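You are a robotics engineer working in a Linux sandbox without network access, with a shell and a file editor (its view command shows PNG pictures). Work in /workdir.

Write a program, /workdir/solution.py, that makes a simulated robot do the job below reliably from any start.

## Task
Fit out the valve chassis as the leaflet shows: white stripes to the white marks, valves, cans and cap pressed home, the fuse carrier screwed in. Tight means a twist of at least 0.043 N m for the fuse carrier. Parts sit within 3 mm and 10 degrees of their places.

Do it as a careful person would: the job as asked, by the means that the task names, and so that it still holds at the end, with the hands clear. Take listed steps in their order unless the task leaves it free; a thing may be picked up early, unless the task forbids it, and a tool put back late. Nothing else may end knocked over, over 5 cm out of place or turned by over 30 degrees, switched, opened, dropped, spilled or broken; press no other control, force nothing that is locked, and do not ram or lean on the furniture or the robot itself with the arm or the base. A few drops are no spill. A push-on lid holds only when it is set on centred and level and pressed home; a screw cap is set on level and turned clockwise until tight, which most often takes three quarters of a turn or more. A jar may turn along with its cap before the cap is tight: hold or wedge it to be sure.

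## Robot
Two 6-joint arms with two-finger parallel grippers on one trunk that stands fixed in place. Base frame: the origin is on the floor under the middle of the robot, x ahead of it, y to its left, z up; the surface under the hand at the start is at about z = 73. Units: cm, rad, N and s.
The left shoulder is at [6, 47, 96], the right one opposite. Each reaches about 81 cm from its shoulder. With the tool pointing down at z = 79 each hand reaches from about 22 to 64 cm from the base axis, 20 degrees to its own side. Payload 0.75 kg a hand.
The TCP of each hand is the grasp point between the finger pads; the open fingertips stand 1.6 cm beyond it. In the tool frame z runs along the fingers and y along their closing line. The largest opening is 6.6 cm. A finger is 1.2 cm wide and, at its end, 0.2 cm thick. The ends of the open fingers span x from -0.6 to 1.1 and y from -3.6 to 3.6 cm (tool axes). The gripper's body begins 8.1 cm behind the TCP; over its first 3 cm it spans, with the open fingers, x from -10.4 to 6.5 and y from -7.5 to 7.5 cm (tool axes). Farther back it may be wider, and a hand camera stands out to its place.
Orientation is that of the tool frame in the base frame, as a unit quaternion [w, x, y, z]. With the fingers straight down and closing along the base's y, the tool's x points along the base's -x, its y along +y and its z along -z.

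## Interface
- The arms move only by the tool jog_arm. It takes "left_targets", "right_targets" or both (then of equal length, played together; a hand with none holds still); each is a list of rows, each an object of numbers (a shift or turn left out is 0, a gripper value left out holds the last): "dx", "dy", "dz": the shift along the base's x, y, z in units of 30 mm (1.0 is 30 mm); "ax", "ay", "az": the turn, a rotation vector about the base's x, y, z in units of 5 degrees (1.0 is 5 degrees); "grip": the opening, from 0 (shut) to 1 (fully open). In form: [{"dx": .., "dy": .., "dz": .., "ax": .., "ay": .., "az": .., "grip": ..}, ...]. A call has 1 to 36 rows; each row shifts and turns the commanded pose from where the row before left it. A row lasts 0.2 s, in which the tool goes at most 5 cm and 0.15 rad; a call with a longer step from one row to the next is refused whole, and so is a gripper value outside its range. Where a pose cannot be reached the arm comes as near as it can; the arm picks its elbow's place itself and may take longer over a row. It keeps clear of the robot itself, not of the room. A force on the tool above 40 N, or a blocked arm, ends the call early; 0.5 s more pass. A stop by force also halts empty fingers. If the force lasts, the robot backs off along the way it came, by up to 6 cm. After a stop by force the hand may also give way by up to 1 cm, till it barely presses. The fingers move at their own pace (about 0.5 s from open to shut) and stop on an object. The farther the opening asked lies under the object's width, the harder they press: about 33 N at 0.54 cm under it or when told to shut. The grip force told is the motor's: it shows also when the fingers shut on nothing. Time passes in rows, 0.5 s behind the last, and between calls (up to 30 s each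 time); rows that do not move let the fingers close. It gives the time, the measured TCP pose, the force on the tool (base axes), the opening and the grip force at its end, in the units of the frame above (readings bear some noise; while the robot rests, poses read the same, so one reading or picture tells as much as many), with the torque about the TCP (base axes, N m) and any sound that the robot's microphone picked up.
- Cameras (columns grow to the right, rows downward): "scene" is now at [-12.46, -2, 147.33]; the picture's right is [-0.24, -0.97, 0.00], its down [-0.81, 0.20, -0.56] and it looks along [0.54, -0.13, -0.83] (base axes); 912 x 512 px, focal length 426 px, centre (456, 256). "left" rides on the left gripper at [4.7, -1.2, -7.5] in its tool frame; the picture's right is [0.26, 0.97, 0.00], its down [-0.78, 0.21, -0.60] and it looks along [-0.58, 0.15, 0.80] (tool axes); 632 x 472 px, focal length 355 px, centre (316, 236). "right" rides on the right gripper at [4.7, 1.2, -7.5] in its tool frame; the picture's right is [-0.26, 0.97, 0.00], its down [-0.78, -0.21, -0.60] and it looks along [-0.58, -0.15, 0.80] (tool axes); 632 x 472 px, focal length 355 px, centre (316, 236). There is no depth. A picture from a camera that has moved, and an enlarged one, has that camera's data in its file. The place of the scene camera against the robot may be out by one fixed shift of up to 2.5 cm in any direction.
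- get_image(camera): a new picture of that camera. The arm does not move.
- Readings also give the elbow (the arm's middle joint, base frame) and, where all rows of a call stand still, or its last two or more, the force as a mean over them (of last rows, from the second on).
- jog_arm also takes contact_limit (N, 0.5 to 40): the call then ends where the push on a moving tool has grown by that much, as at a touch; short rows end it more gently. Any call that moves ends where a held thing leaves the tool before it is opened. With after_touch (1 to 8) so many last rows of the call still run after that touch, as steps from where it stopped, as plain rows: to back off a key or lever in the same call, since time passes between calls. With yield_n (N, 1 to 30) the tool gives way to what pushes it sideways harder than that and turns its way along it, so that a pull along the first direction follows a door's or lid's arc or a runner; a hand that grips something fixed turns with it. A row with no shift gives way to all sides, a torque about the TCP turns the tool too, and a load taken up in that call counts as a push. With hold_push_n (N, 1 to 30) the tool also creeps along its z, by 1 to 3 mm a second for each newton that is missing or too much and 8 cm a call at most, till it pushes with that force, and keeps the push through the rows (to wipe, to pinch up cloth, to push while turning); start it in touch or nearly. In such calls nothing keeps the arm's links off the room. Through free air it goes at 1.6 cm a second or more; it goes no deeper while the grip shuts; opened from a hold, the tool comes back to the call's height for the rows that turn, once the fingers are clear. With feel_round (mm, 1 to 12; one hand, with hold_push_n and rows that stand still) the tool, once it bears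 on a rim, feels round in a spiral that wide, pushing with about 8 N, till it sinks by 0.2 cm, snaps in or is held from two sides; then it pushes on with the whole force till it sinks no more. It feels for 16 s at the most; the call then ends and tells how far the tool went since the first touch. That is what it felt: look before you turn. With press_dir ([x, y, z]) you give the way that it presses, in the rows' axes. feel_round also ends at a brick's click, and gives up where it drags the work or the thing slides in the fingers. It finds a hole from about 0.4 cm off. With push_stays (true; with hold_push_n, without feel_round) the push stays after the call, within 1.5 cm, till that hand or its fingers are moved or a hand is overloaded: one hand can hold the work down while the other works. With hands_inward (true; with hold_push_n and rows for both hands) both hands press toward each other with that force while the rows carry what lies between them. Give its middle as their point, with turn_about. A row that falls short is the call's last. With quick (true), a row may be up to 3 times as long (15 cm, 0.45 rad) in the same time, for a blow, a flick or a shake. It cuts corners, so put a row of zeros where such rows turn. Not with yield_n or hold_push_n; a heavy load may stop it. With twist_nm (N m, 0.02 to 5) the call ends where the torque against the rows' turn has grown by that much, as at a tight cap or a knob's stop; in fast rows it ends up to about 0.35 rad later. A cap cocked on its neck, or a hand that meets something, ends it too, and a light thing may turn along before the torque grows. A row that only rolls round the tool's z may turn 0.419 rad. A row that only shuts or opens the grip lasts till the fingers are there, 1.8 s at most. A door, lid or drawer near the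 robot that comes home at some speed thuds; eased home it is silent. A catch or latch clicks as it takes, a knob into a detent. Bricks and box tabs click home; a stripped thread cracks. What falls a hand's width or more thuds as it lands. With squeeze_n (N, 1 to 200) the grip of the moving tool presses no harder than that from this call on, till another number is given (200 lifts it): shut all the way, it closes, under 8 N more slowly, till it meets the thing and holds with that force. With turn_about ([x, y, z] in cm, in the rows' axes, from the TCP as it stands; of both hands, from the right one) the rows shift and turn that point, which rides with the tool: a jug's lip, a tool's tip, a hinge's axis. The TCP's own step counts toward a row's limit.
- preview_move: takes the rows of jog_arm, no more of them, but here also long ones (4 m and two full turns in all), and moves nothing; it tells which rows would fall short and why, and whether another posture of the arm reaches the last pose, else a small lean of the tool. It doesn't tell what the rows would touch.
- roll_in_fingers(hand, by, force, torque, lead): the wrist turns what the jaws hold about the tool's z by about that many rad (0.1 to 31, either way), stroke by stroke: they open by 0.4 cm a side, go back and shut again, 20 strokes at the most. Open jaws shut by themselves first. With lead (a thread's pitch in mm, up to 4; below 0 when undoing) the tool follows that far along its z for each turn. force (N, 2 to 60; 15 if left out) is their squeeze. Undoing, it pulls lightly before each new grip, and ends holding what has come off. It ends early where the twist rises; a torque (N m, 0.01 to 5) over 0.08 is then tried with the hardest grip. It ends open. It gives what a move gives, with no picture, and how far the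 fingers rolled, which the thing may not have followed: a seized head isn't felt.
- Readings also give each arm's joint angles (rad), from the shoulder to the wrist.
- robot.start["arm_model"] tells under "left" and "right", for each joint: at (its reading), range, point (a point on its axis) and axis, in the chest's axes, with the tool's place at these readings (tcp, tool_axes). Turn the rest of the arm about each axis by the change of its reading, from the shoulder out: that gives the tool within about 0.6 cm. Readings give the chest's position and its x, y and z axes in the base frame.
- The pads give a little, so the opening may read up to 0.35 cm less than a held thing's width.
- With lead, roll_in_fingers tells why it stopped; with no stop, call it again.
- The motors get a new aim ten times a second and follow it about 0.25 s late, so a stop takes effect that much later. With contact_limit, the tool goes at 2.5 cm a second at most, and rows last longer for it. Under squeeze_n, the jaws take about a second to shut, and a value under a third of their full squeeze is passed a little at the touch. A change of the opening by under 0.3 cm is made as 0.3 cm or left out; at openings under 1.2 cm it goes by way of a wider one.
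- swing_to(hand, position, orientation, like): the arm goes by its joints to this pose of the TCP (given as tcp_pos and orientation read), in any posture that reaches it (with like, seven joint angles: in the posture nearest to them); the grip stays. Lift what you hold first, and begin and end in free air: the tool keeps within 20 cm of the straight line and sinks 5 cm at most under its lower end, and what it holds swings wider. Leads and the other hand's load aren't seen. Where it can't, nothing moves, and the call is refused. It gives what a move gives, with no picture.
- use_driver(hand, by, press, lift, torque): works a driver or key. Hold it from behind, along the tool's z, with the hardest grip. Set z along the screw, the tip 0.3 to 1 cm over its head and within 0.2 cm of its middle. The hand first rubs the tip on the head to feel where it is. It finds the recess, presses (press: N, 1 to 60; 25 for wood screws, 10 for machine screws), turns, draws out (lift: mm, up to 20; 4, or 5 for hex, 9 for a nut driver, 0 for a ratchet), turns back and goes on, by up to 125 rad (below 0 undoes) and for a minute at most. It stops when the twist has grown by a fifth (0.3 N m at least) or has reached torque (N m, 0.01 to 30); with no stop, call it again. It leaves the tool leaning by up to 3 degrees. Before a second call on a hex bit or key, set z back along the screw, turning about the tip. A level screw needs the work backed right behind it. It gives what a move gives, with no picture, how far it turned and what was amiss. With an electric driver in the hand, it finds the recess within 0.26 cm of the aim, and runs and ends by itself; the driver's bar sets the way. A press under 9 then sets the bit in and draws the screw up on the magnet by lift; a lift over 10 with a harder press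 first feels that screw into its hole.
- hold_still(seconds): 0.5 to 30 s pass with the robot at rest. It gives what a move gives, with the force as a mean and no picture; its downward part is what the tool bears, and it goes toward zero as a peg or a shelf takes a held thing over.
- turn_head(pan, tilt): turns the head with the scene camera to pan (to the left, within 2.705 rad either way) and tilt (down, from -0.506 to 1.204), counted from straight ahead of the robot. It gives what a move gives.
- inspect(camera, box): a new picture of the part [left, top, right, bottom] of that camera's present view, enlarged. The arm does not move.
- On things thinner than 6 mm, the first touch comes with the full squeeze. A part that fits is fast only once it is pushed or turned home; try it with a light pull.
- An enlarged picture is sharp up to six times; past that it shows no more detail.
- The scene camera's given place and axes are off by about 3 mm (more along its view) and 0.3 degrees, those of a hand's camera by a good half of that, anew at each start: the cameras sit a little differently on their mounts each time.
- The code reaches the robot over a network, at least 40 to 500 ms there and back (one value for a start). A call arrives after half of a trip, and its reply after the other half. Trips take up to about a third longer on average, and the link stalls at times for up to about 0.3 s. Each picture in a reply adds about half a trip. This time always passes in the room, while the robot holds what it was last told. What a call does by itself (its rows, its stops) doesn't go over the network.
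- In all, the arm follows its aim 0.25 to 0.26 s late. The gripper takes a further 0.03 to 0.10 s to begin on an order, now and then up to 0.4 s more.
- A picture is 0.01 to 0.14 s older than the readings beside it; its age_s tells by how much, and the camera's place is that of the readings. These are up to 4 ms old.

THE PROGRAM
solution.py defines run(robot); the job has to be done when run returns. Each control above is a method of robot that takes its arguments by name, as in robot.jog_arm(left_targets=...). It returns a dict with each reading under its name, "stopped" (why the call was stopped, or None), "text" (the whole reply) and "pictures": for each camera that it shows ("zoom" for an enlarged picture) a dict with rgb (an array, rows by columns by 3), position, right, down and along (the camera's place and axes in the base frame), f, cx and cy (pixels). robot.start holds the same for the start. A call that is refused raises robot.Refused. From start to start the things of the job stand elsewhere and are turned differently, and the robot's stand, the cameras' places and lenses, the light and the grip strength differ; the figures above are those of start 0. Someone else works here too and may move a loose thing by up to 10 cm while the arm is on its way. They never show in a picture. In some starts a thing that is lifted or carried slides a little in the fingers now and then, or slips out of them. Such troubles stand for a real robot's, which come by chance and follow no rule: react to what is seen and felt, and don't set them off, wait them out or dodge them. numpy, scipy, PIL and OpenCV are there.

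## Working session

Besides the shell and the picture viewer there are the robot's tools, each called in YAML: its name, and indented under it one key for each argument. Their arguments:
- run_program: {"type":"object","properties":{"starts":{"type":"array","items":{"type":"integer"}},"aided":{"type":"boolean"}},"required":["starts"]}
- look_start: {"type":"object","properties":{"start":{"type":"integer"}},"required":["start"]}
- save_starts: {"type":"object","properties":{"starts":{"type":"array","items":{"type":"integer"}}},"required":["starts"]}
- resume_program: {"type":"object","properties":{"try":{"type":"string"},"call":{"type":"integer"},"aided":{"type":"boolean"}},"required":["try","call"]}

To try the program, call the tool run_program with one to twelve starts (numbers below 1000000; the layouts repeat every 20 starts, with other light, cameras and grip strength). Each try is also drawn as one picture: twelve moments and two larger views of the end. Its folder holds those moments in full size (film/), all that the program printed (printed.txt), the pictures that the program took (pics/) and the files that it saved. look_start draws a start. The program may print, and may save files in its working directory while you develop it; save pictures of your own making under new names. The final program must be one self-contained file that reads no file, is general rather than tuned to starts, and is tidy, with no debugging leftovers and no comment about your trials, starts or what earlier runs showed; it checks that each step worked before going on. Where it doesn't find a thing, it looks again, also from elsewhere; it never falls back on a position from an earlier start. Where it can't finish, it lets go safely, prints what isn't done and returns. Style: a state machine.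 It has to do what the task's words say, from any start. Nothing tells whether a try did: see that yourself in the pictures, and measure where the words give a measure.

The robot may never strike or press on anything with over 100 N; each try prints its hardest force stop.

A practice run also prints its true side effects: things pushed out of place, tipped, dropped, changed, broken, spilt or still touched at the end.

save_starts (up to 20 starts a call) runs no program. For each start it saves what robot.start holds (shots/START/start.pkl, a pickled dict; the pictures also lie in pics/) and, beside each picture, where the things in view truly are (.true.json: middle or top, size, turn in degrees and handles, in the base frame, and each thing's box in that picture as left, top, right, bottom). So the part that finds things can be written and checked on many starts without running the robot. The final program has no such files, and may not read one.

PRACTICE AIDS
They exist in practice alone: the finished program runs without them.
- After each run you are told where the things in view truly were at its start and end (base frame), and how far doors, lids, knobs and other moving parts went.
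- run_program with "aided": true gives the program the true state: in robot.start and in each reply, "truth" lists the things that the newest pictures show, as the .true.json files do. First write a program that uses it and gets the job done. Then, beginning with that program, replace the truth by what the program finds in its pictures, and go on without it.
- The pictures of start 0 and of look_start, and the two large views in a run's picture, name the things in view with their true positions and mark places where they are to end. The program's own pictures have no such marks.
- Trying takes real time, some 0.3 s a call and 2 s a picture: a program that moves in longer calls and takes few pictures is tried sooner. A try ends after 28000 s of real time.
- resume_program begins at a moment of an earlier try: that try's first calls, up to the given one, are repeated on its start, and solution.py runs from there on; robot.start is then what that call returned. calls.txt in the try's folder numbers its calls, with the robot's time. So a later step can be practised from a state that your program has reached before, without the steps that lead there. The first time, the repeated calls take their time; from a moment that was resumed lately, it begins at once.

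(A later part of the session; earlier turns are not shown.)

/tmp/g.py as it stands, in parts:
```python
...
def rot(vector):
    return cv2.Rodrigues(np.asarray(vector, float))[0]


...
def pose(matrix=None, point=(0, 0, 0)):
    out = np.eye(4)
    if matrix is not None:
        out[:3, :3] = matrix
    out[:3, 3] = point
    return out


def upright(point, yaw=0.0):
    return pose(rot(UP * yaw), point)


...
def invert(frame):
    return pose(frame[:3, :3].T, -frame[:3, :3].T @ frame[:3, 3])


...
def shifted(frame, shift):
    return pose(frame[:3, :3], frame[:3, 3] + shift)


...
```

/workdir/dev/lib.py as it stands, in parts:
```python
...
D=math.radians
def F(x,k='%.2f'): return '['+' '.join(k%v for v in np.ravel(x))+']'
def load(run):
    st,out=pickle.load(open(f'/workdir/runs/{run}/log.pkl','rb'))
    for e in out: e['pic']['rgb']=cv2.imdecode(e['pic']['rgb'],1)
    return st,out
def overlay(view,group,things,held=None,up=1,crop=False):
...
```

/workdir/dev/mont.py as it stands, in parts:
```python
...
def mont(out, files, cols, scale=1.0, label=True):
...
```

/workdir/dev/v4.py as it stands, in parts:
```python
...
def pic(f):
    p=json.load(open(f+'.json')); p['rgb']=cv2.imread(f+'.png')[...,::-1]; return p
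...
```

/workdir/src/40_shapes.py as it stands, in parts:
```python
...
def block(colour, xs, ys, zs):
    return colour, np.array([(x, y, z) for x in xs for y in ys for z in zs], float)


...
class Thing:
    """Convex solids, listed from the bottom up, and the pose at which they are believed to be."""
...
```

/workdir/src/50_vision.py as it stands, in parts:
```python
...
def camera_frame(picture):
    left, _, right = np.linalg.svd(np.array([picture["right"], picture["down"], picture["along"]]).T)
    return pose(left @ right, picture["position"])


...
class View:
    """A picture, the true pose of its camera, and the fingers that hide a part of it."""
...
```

View /workdir/view/b.png

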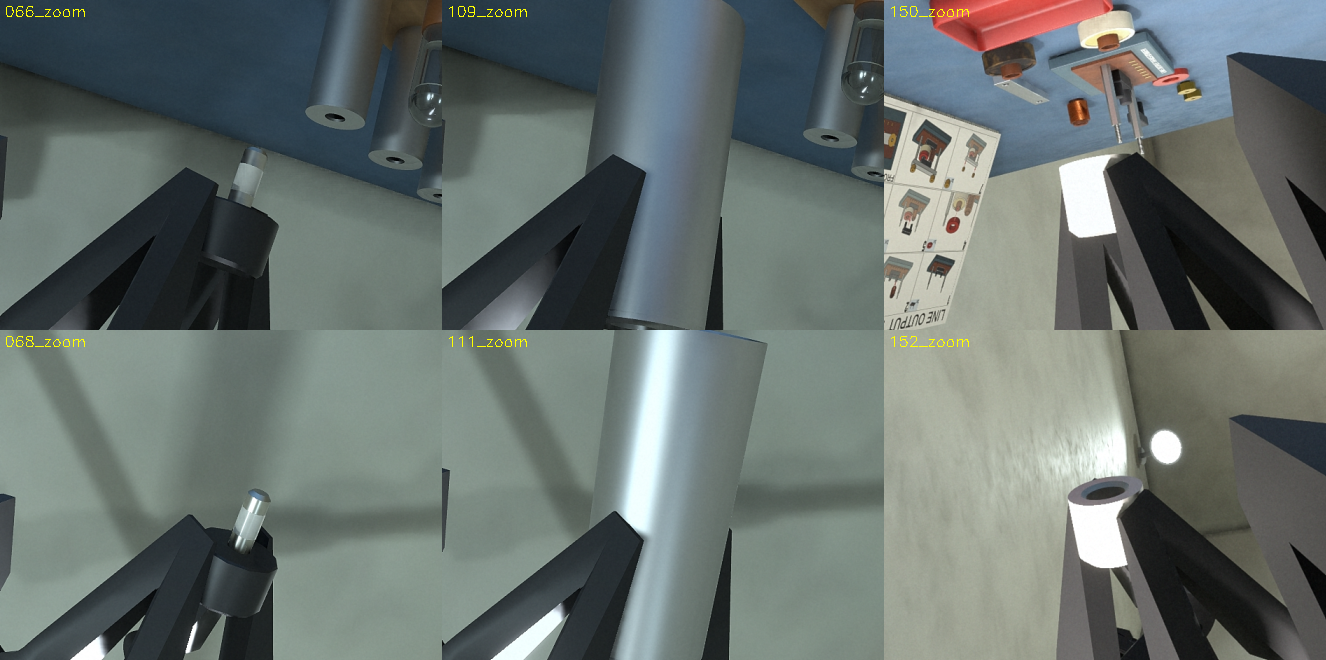

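View /workdir/view/a.png

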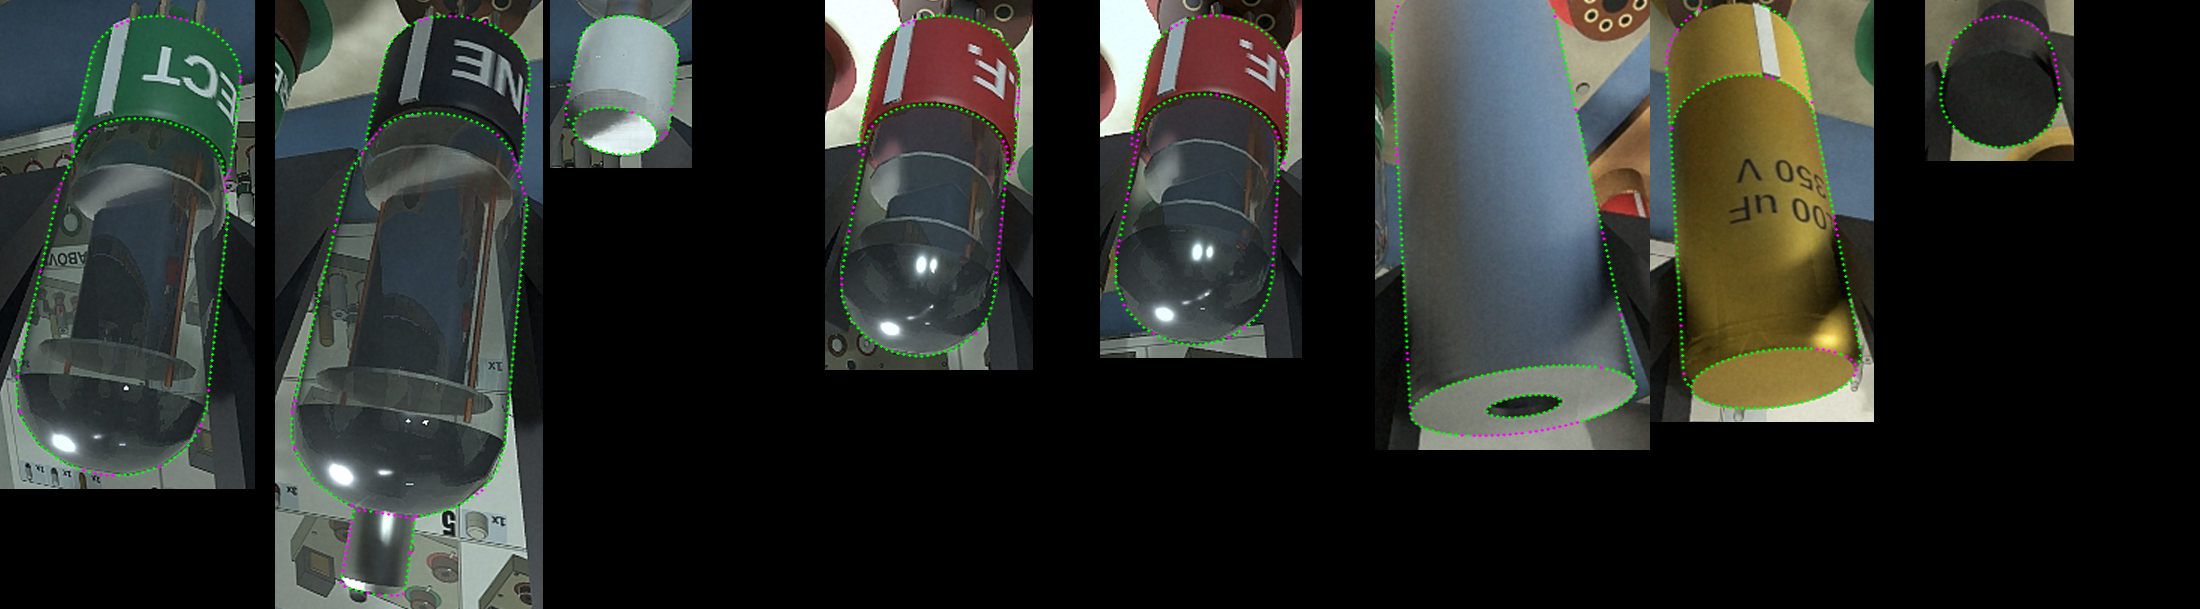

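```bash
cd /workdir; grep -E '=====|push|near|ease|open|in hand' runs/011_start0/log.txt | sed -E "s/\[-?[0-9.]+ -?[0-9.]+ -?[0-9.]+\] op/op/" | cut -c1-150 | awk '/=====/{n=0} {n++; if(n<26)print}' | sed -n '1,18p;36,100p'
```

```text
===== green
in hand [-0.12 0.13 0.11]
near   err [0.03 0.00 0.05] [-0.1 -0.2 0.0] F [2.1 -2.3 1.0] op 2.68 ([56.6, 0.5, 82.6], -90.0, 0) ["left joints allow a turn about the tool's z of: [
near   err [0.03 -0.08 0.22] [-0.2 -0.1 -0.1] F [0.6 -2.5 0.2] op 2.68 ([56.6, 0.4, 82.2], -90.0, 0) ["left joints allow a turn about the tool's z of:
push   err [0.03 0.01 0.61] [0.1 -0.0 0.3] F [-0.0 -0.6 11.0] op 2.68 ([56.6, 0.5, 81.0], -89.0, 1) ["left joints allow a turn about the tool's z of: 
push   err [-0.00 0.01 0.62] [0.4 -0.3 -0.3] F [0.3 -0.1 14.7] op 2.68 ([56.5, 0.5, 81.0], -90.0, 1) ["left joints allow a turn about the tool's z of:
push   err [-0.03 0.03 0.61] [0.7 -0.5 -0.2] F [1.2 -1.4 17.4] op 2.68 ([56.5, 0.6, 81.0], -90.0, 1) ["left joints allow a turn about the tool's z of:
push   err [-0.03 0.05 0.54] [0.7 -0.4 -0.0] F [3.1 -1.8 18.4] op 2.68 ([56.5, 0.6, 80.9], -90.0, 1) ["left joints allow a turn about the tool's z of:
push   err [-0.00 0.06 0.52] [0.7 -0.6 -0.0] F [0.4 -1.1 23.9] op 2.68 ([56.5, 0.6, 80.9], -90.0, 1) ["left joints allow a turn about the tool's z of:
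push   err [-0.01 0.05 0.52] [0.7 -0.6 0.1] F [-0.2 0.0 26.5] op 2.68 ([56.5, 0.6, 80.9], -90.0, 1) ["left joints allow a turn about the tool's z of: 
push   err [-0.02 0.04 0.51] [0.9 -0.8 0.2] F [2.2 -2.4 28.4] op 2.68 ([56.5, 0.6, 80.9], -90.0, 1) ["left joints allow a turn about the tool's z of: 
push   err [-0.01 0.06 0.51] [1.0 -0.8 0.3] F [1.1 -0.9 30.6] op 2.68 ([56.5, 0.6, 80.9], -90.0, 0) ["left joints allow a turn about the tool's z of: 
push   err [-0.00 0.06 0.51] [0.9 -0.8 0.4] F [-1.6 1.4 33.5] op 2.68 ([56.5, 0.6, 80.9], -90.0, 0) ["left joints allow a turn about the tool's z of: 
ease   err [-0.02 0.02 0.47] [1.5 -0.9 0.6] F [-9.2 8.4 9.1] op 2.68 ([56.5, 0.6, 80.9], -90.0, 0) ["left joints allow a turn about the tool's z of: [
open   err [-0.02 0.02 0.13] [1.5 -0.8 0.6] F [-2.5 2.3 2.8] op 3.98 ([56.5, 0.6, 80.9], -90.0, 0) ["left joints allow a turn about the tool's z of: [
===== black
in hand [-0.02 -0.00 0.00]
near   err [-0.08 -0.01 -0.06] [0.2 0.0 -0.1] F [0.5 -0.3 -0.7] op 2.98 ([56.5, 6.9, 83.5], -87.0, 1) ["left joints allow a turn about the tool's z of
push   err [0.01 -0.07 0.87] [-0.1 -0.1 0.0] F [1.5 -1.4 13.8] op 1.64 ([56.5, 6.8, 87.1], 99.0, 1) ["left joints allow a turn about the tool's z of: 
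push   err [0.01 -0.06 0.89] [0.0 -0.2 -0.0] F [2.7 -2.3 13.7] op 1.64 ([56.5, 6.8, 87.1], 99.0, 1) ["left joints allow a turn about the tool's z of: 
push   err [0.01 -0.06 0.86] [0.2 -0.5 0.0] F [0.5 -0.5 16.8] op 1.63 ([56.5, 6.8, 87.1], 99.0, 0) ["left joints allow a turn about the tool's z of: [
ease   err [-0.03 -0.11 0.88] [0.7 -0.8 -0.3] F [-4.6 3.4 3.1] op 1.63 ([56.5, 6.8, 87.1], 99.0, 1) ["left joints allow a turn about the tool's z of: 
open   err [0.11 -0.05 0.89] [0.6 -1.1 -0.2] F [-1.1 0.8 1.2] op 2.83 ([56.5, 6.8, 87.1], 99.0, 0) ["left joints allow a turn about the tool's z of: [
===== red
in hand [-0.02 0.09 0.00]
near   err [0.05 -0.22 0.13] [-0.4 -0.0 -0.0] F [-0.1 -0.4 0.0] op 2.44 ([48.3, 0.3, 81.9], -90.0, 1) ["left joints allow a turn about the tool's z of
near   err [-0.00 -0.17 0.23] [-0.6 -0.1 0.3] F [0.0 0.9 1.9] op 2.44 ([48.3, 0.4, 81.5], -90.0, 1) ["left joints allow a turn about the tool's z of: 
push   err [0.12 0.01 0.63] [-0.1 -0.5 -0.7] F [1.1 -1.7 12.0] op 2.43 ([48.3, 0.6, 80.2], -91.0, 1) ["left joints allow a turn about the tool's z of:
push   err [0.11 0.04 0.61] [0.0 -0.7 -0.7] F [0.3 -0.1 14.4] op 2.43 ([48.3, 0.6, 80.2], -91.0, 0) ["left joints allow a turn about the tool's z of: 
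push   err [0.08 0.06 0.62] [0.1 -0.6 -0.6] F [0.7 -0.8 17.1] op 2.43 ([48.3, 0.6, 80.2], -91.0, 0) ["left joints allow a turn about the tool's z of: 
push   err [0.04 0.03 0.62] [0.3 -0.9 -0.8] F [0.7 -1.7 19.0] op 2.43 ([48.3, 0.6, 80.2], -91.0, 1) ["left joints allow a turn about the tool's z of: 
push   err [0.08 0.03 0.50] [0.2 -1.0 -0.7] F [0.9 -0.8 21.8] op 2.43 ([48.3, 0.6, 80.1], -91.0, 0) ["left joints allow a turn about the tool's z of: 
push   err [0.07 0.03 0.49] [0.4 -1.3 -0.7] F [1.7 -2.7 23.2] op 2.43 ([48.3, 0.6, 80.1], -91.0, 0) ["left joints allow a turn about the tool's z of: 
push   err [0.08 0.05 0.48] [0.5 -1.4 -0.6] F [0.5 0.7 28.8] op 2.43 ([48.3, 0.6, 80.1], -91.0, 0) ["left joints allow a turn about the tool's z of: [
push   err [0.06 0.06 0.50] [0.6 -1.6 -0.6] F [0.3 -1.0 33.8] op 2.43 ([48.3, 0.6, 80.1], -91.0, 0) ["left joints allow a turn about the tool's z of: 
ease   err [0.01 0.01 0.48] [1.0 -1.9 -0.4] F [-5.9 5.1 2.3] op 2.44 ([48.3, 0.6, 80.1], -91.0, 0) ["left joints allow a turn about the tool's z of: [
open   err [0.64 0.30 0.66] [1.0 -2.7 -0.6] F [-1.9 2.0 0.7] op 3.94 ([48.3, 0.6, 80.1], -91.0, 0) ["left joints allow a turn about the tool's z of: [
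===== can
in hand [0.02 -0.06 0.00]
near   err [-0.11 0.08 -0.05] [0.0 0.1 0.0] F [-1.4 -1.4 -0.4] op 3.32 ([48.2, 0.7, 87.7], 80.0, 1) ["right joints allow a turn about the tool's z of:
near   err [-0.05 0.03 -0.20] [-0.1 0.1 -0.1] F [0.7 1.3 -0.3] op 3.32 ([48.2, 0.7, 87.1], 80.0, 0) ["right joints allow a turn about the tool's z of:
push   err [0.02 0.10 0.48] [0.1 -0.2 0.3] F [-0.8 -0.6 12.4] op 3.32 ([48.4, 0.7, 80.4], 80.0, 1) ["right joints allow a turn about the tool's z of: 
push   err [-0.02 0.09 0.50] [0.2 -0.3 0.0] F [0.2 0.7 14.2] op 3.32 ([48.4, 0.6, 80.4], 80.0, 1) ["right joints allow a turn about the tool's z of: [
push   err [-0.05 0.04 0.49] [0.3 -0.0 0.1] F [0.1 -0.6 17.5] op 3.32 ([48.3, 0.6, 80.4], 80.0, 0) ["right joints allow a turn about the tool's z of: 
push   err [-0.07 0.06 0.46] [0.3 0.0 0.1] F [-0.4 -0.3 21.4] op 3.32 ([48.3, 0.6, 80.4], 80.0, 0) ["right joints allow a turn about the tool's z of: 
push   err [-0.17 -0.05 0.18] [0.1 0.1 0.5] F [1.5 1.1 22.2] op 3.32 ([48.2, 0.5, 80.4], 81.0, 2) ["right joints allow a turn about the tool's z of: [
push   err [-0.23 -0.12 0.13] [-0.1 0.3 0.5] F [2.5 3.3 22.3] op 3.32 ([48.2, 0.5, 80.3], 82.0, 3) ["right joints allow a turn about the tool's z of: 
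push   err [-0.27 -0.16 -0.11] [-0.0 0.7 -0.1] F [2.5 2.4 22.7] op 3.32 ([48.2, 0.5, 80.4], 82.0, 3) ["right joints allow a turn about the tool's z of
push   err [-0.29 -0.19 -0.37] [-0.1 0.7 0.2] F [2.4 2.1 22.8] op 3.31 ([48.2, 0.5, 80.3], 84.0, 3) ["right joints allow a turn about the tool's z of:
push   err [-0.31 -0.28 -0.83] [-0.1 1.2 0.1] F [3.5 4.2 21.4] op 3.28 ([48.2, 0.5, 80.4], 88.0, 3) ["right joints allow a turn about the tool's z of:
push   err [-0.30 -0.29 -0.85] [-0.1 1.1 0.2] F [1.5 0.7 23.7] op 3.27 ([48.2, 0.5, 80.3], 88.0, 3) ["right joints allow a turn about the tool's z of:
push   err [-0.28 -0.21 -0.95] [0.5 1.4 -0.1] F [1.6 2.4 24.9] op 3.27 ([48.3, 0.6, 80.3], 89.0, 1) ["right joints allow a turn about the tool's z of:
ease   err [-0.21 -0.16 -0.96] [0.6 1.9 -0.3] F [-5.7 -6.4 8.4] op 3.27 ([48.3, 0.6, 80.3], 88.0, 0) ["right joints allow a turn about the tool's z of
open   err [-0.37 -0.13 -1.38] [1.0 2.7 -0.9] F [-1.3 -1.4 2.6] op 4.37 ([48.3, 0.6, 80.3], 88.0, 0) ["right joints allow a turn about the tool's z of
```

```bash
cd /workdir/dev; python3 - <<'E'
from v4 import *
ims=[]
for run,c,yaw,sh in [('015_start0',(81.1,-7),-94,(.71,1.94)),('015_start45',(73.3,-6.4),-87,(-1.48,.49))]:
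    f=glob.glob(f'/workdir/runs/{run}/pics/00[45]_scene.png')[0]; p=pic(f[:-4]); v=View(p,shifted(camera_frame(p),[*sh,0]))
    T=upright([*c,73],D(yaw+90)); best=[]
    for lean in np.arange(15,45,2.):
        for L in np.arange(26,34,.5):
            th=Thing('l',[block('white',(0,.3),(-21,21),(0,L))],T@pose(rot([0,D(lean),0]),[-9.65,0,0])); s=fit([v],[th],[th],T,[.3,.3,.01,.001,.001,.01],(3,2))[0]; best.append((s,lean,L,th))
    s,lean,L,th=max(best,key=lambda b:b[0]); print(s,lean,L,(invert(T)@th.pose)[:3,3]); ims.append(overlay(v,[th],[th]))
mont('/workdir/view/a.png',ims,2)
for n in range(20):
    st=pickle.load(open(f'/workdir/shots/{n}/start.pkl','rb')); print(F(st['left_tcp_pos'],'%.0f'),F(st['right_tcp_pos'],'%.0f'),end=' ')
print(st['arm_model']['left']['range'],st.keys())
E
```

```text
0.9530201342281879 29.0 30.5 [-9.44 -0.    0.  ]
0.9672131147540983 27.0 30.0 [-9.2  -0.01  0.  ]
[34 8 104] [40 -24 102] [35 4 95] [34 -25 108] [35 4 100] [43 -25 98] [34 8 100] [35 -23 103] [28 5 107] [40 -36 104] [35 6 98] [37 -30 102] [28 5 108] [39 -27 103] [35 6 101] [40 -29 105] [34 7 101] [37 -26 104] [34 7 98] [35 -23 104] [34 10 102] [45 -36 98] [34 10 103] [35 -22 107] [29 4 104] [36 -22 106] [35 4 95] [43 -35 101] [34 9 103] [36 -21 101] [28 5 104] [34 -24 105] [38 64 104] [34 -24 99] [34 9 103] [44 -37 103] [35 7 100] [42 -30 99] [38 65 106] [36 -29 103] [[-3.05433, 3.05433], [-1.81514, 1.22173], [0.0, 0.0], [0.03491, 3.10669], [-3.05433, 3.05433], [-1.8326, 2.19911], [-3.05433, 3.05433]] dict_keys(['stopped', 'text', 'time_s', 'left_tcp_pos', 'left_orientation', 'left_force', 'left_torque', 'left_opening', 'left_grip_force', 'left_joint angles', 'left_elbow', 'right_tcp_pos', 'right_orientation', 'right_force', 'right_torque', 'right_opening', 'right_grip_force',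 'right_joint angles', 'right_elbow', 'chest position', 'chest axes', 'head pan, tilt', 'pictures', 'arm_model'])
```

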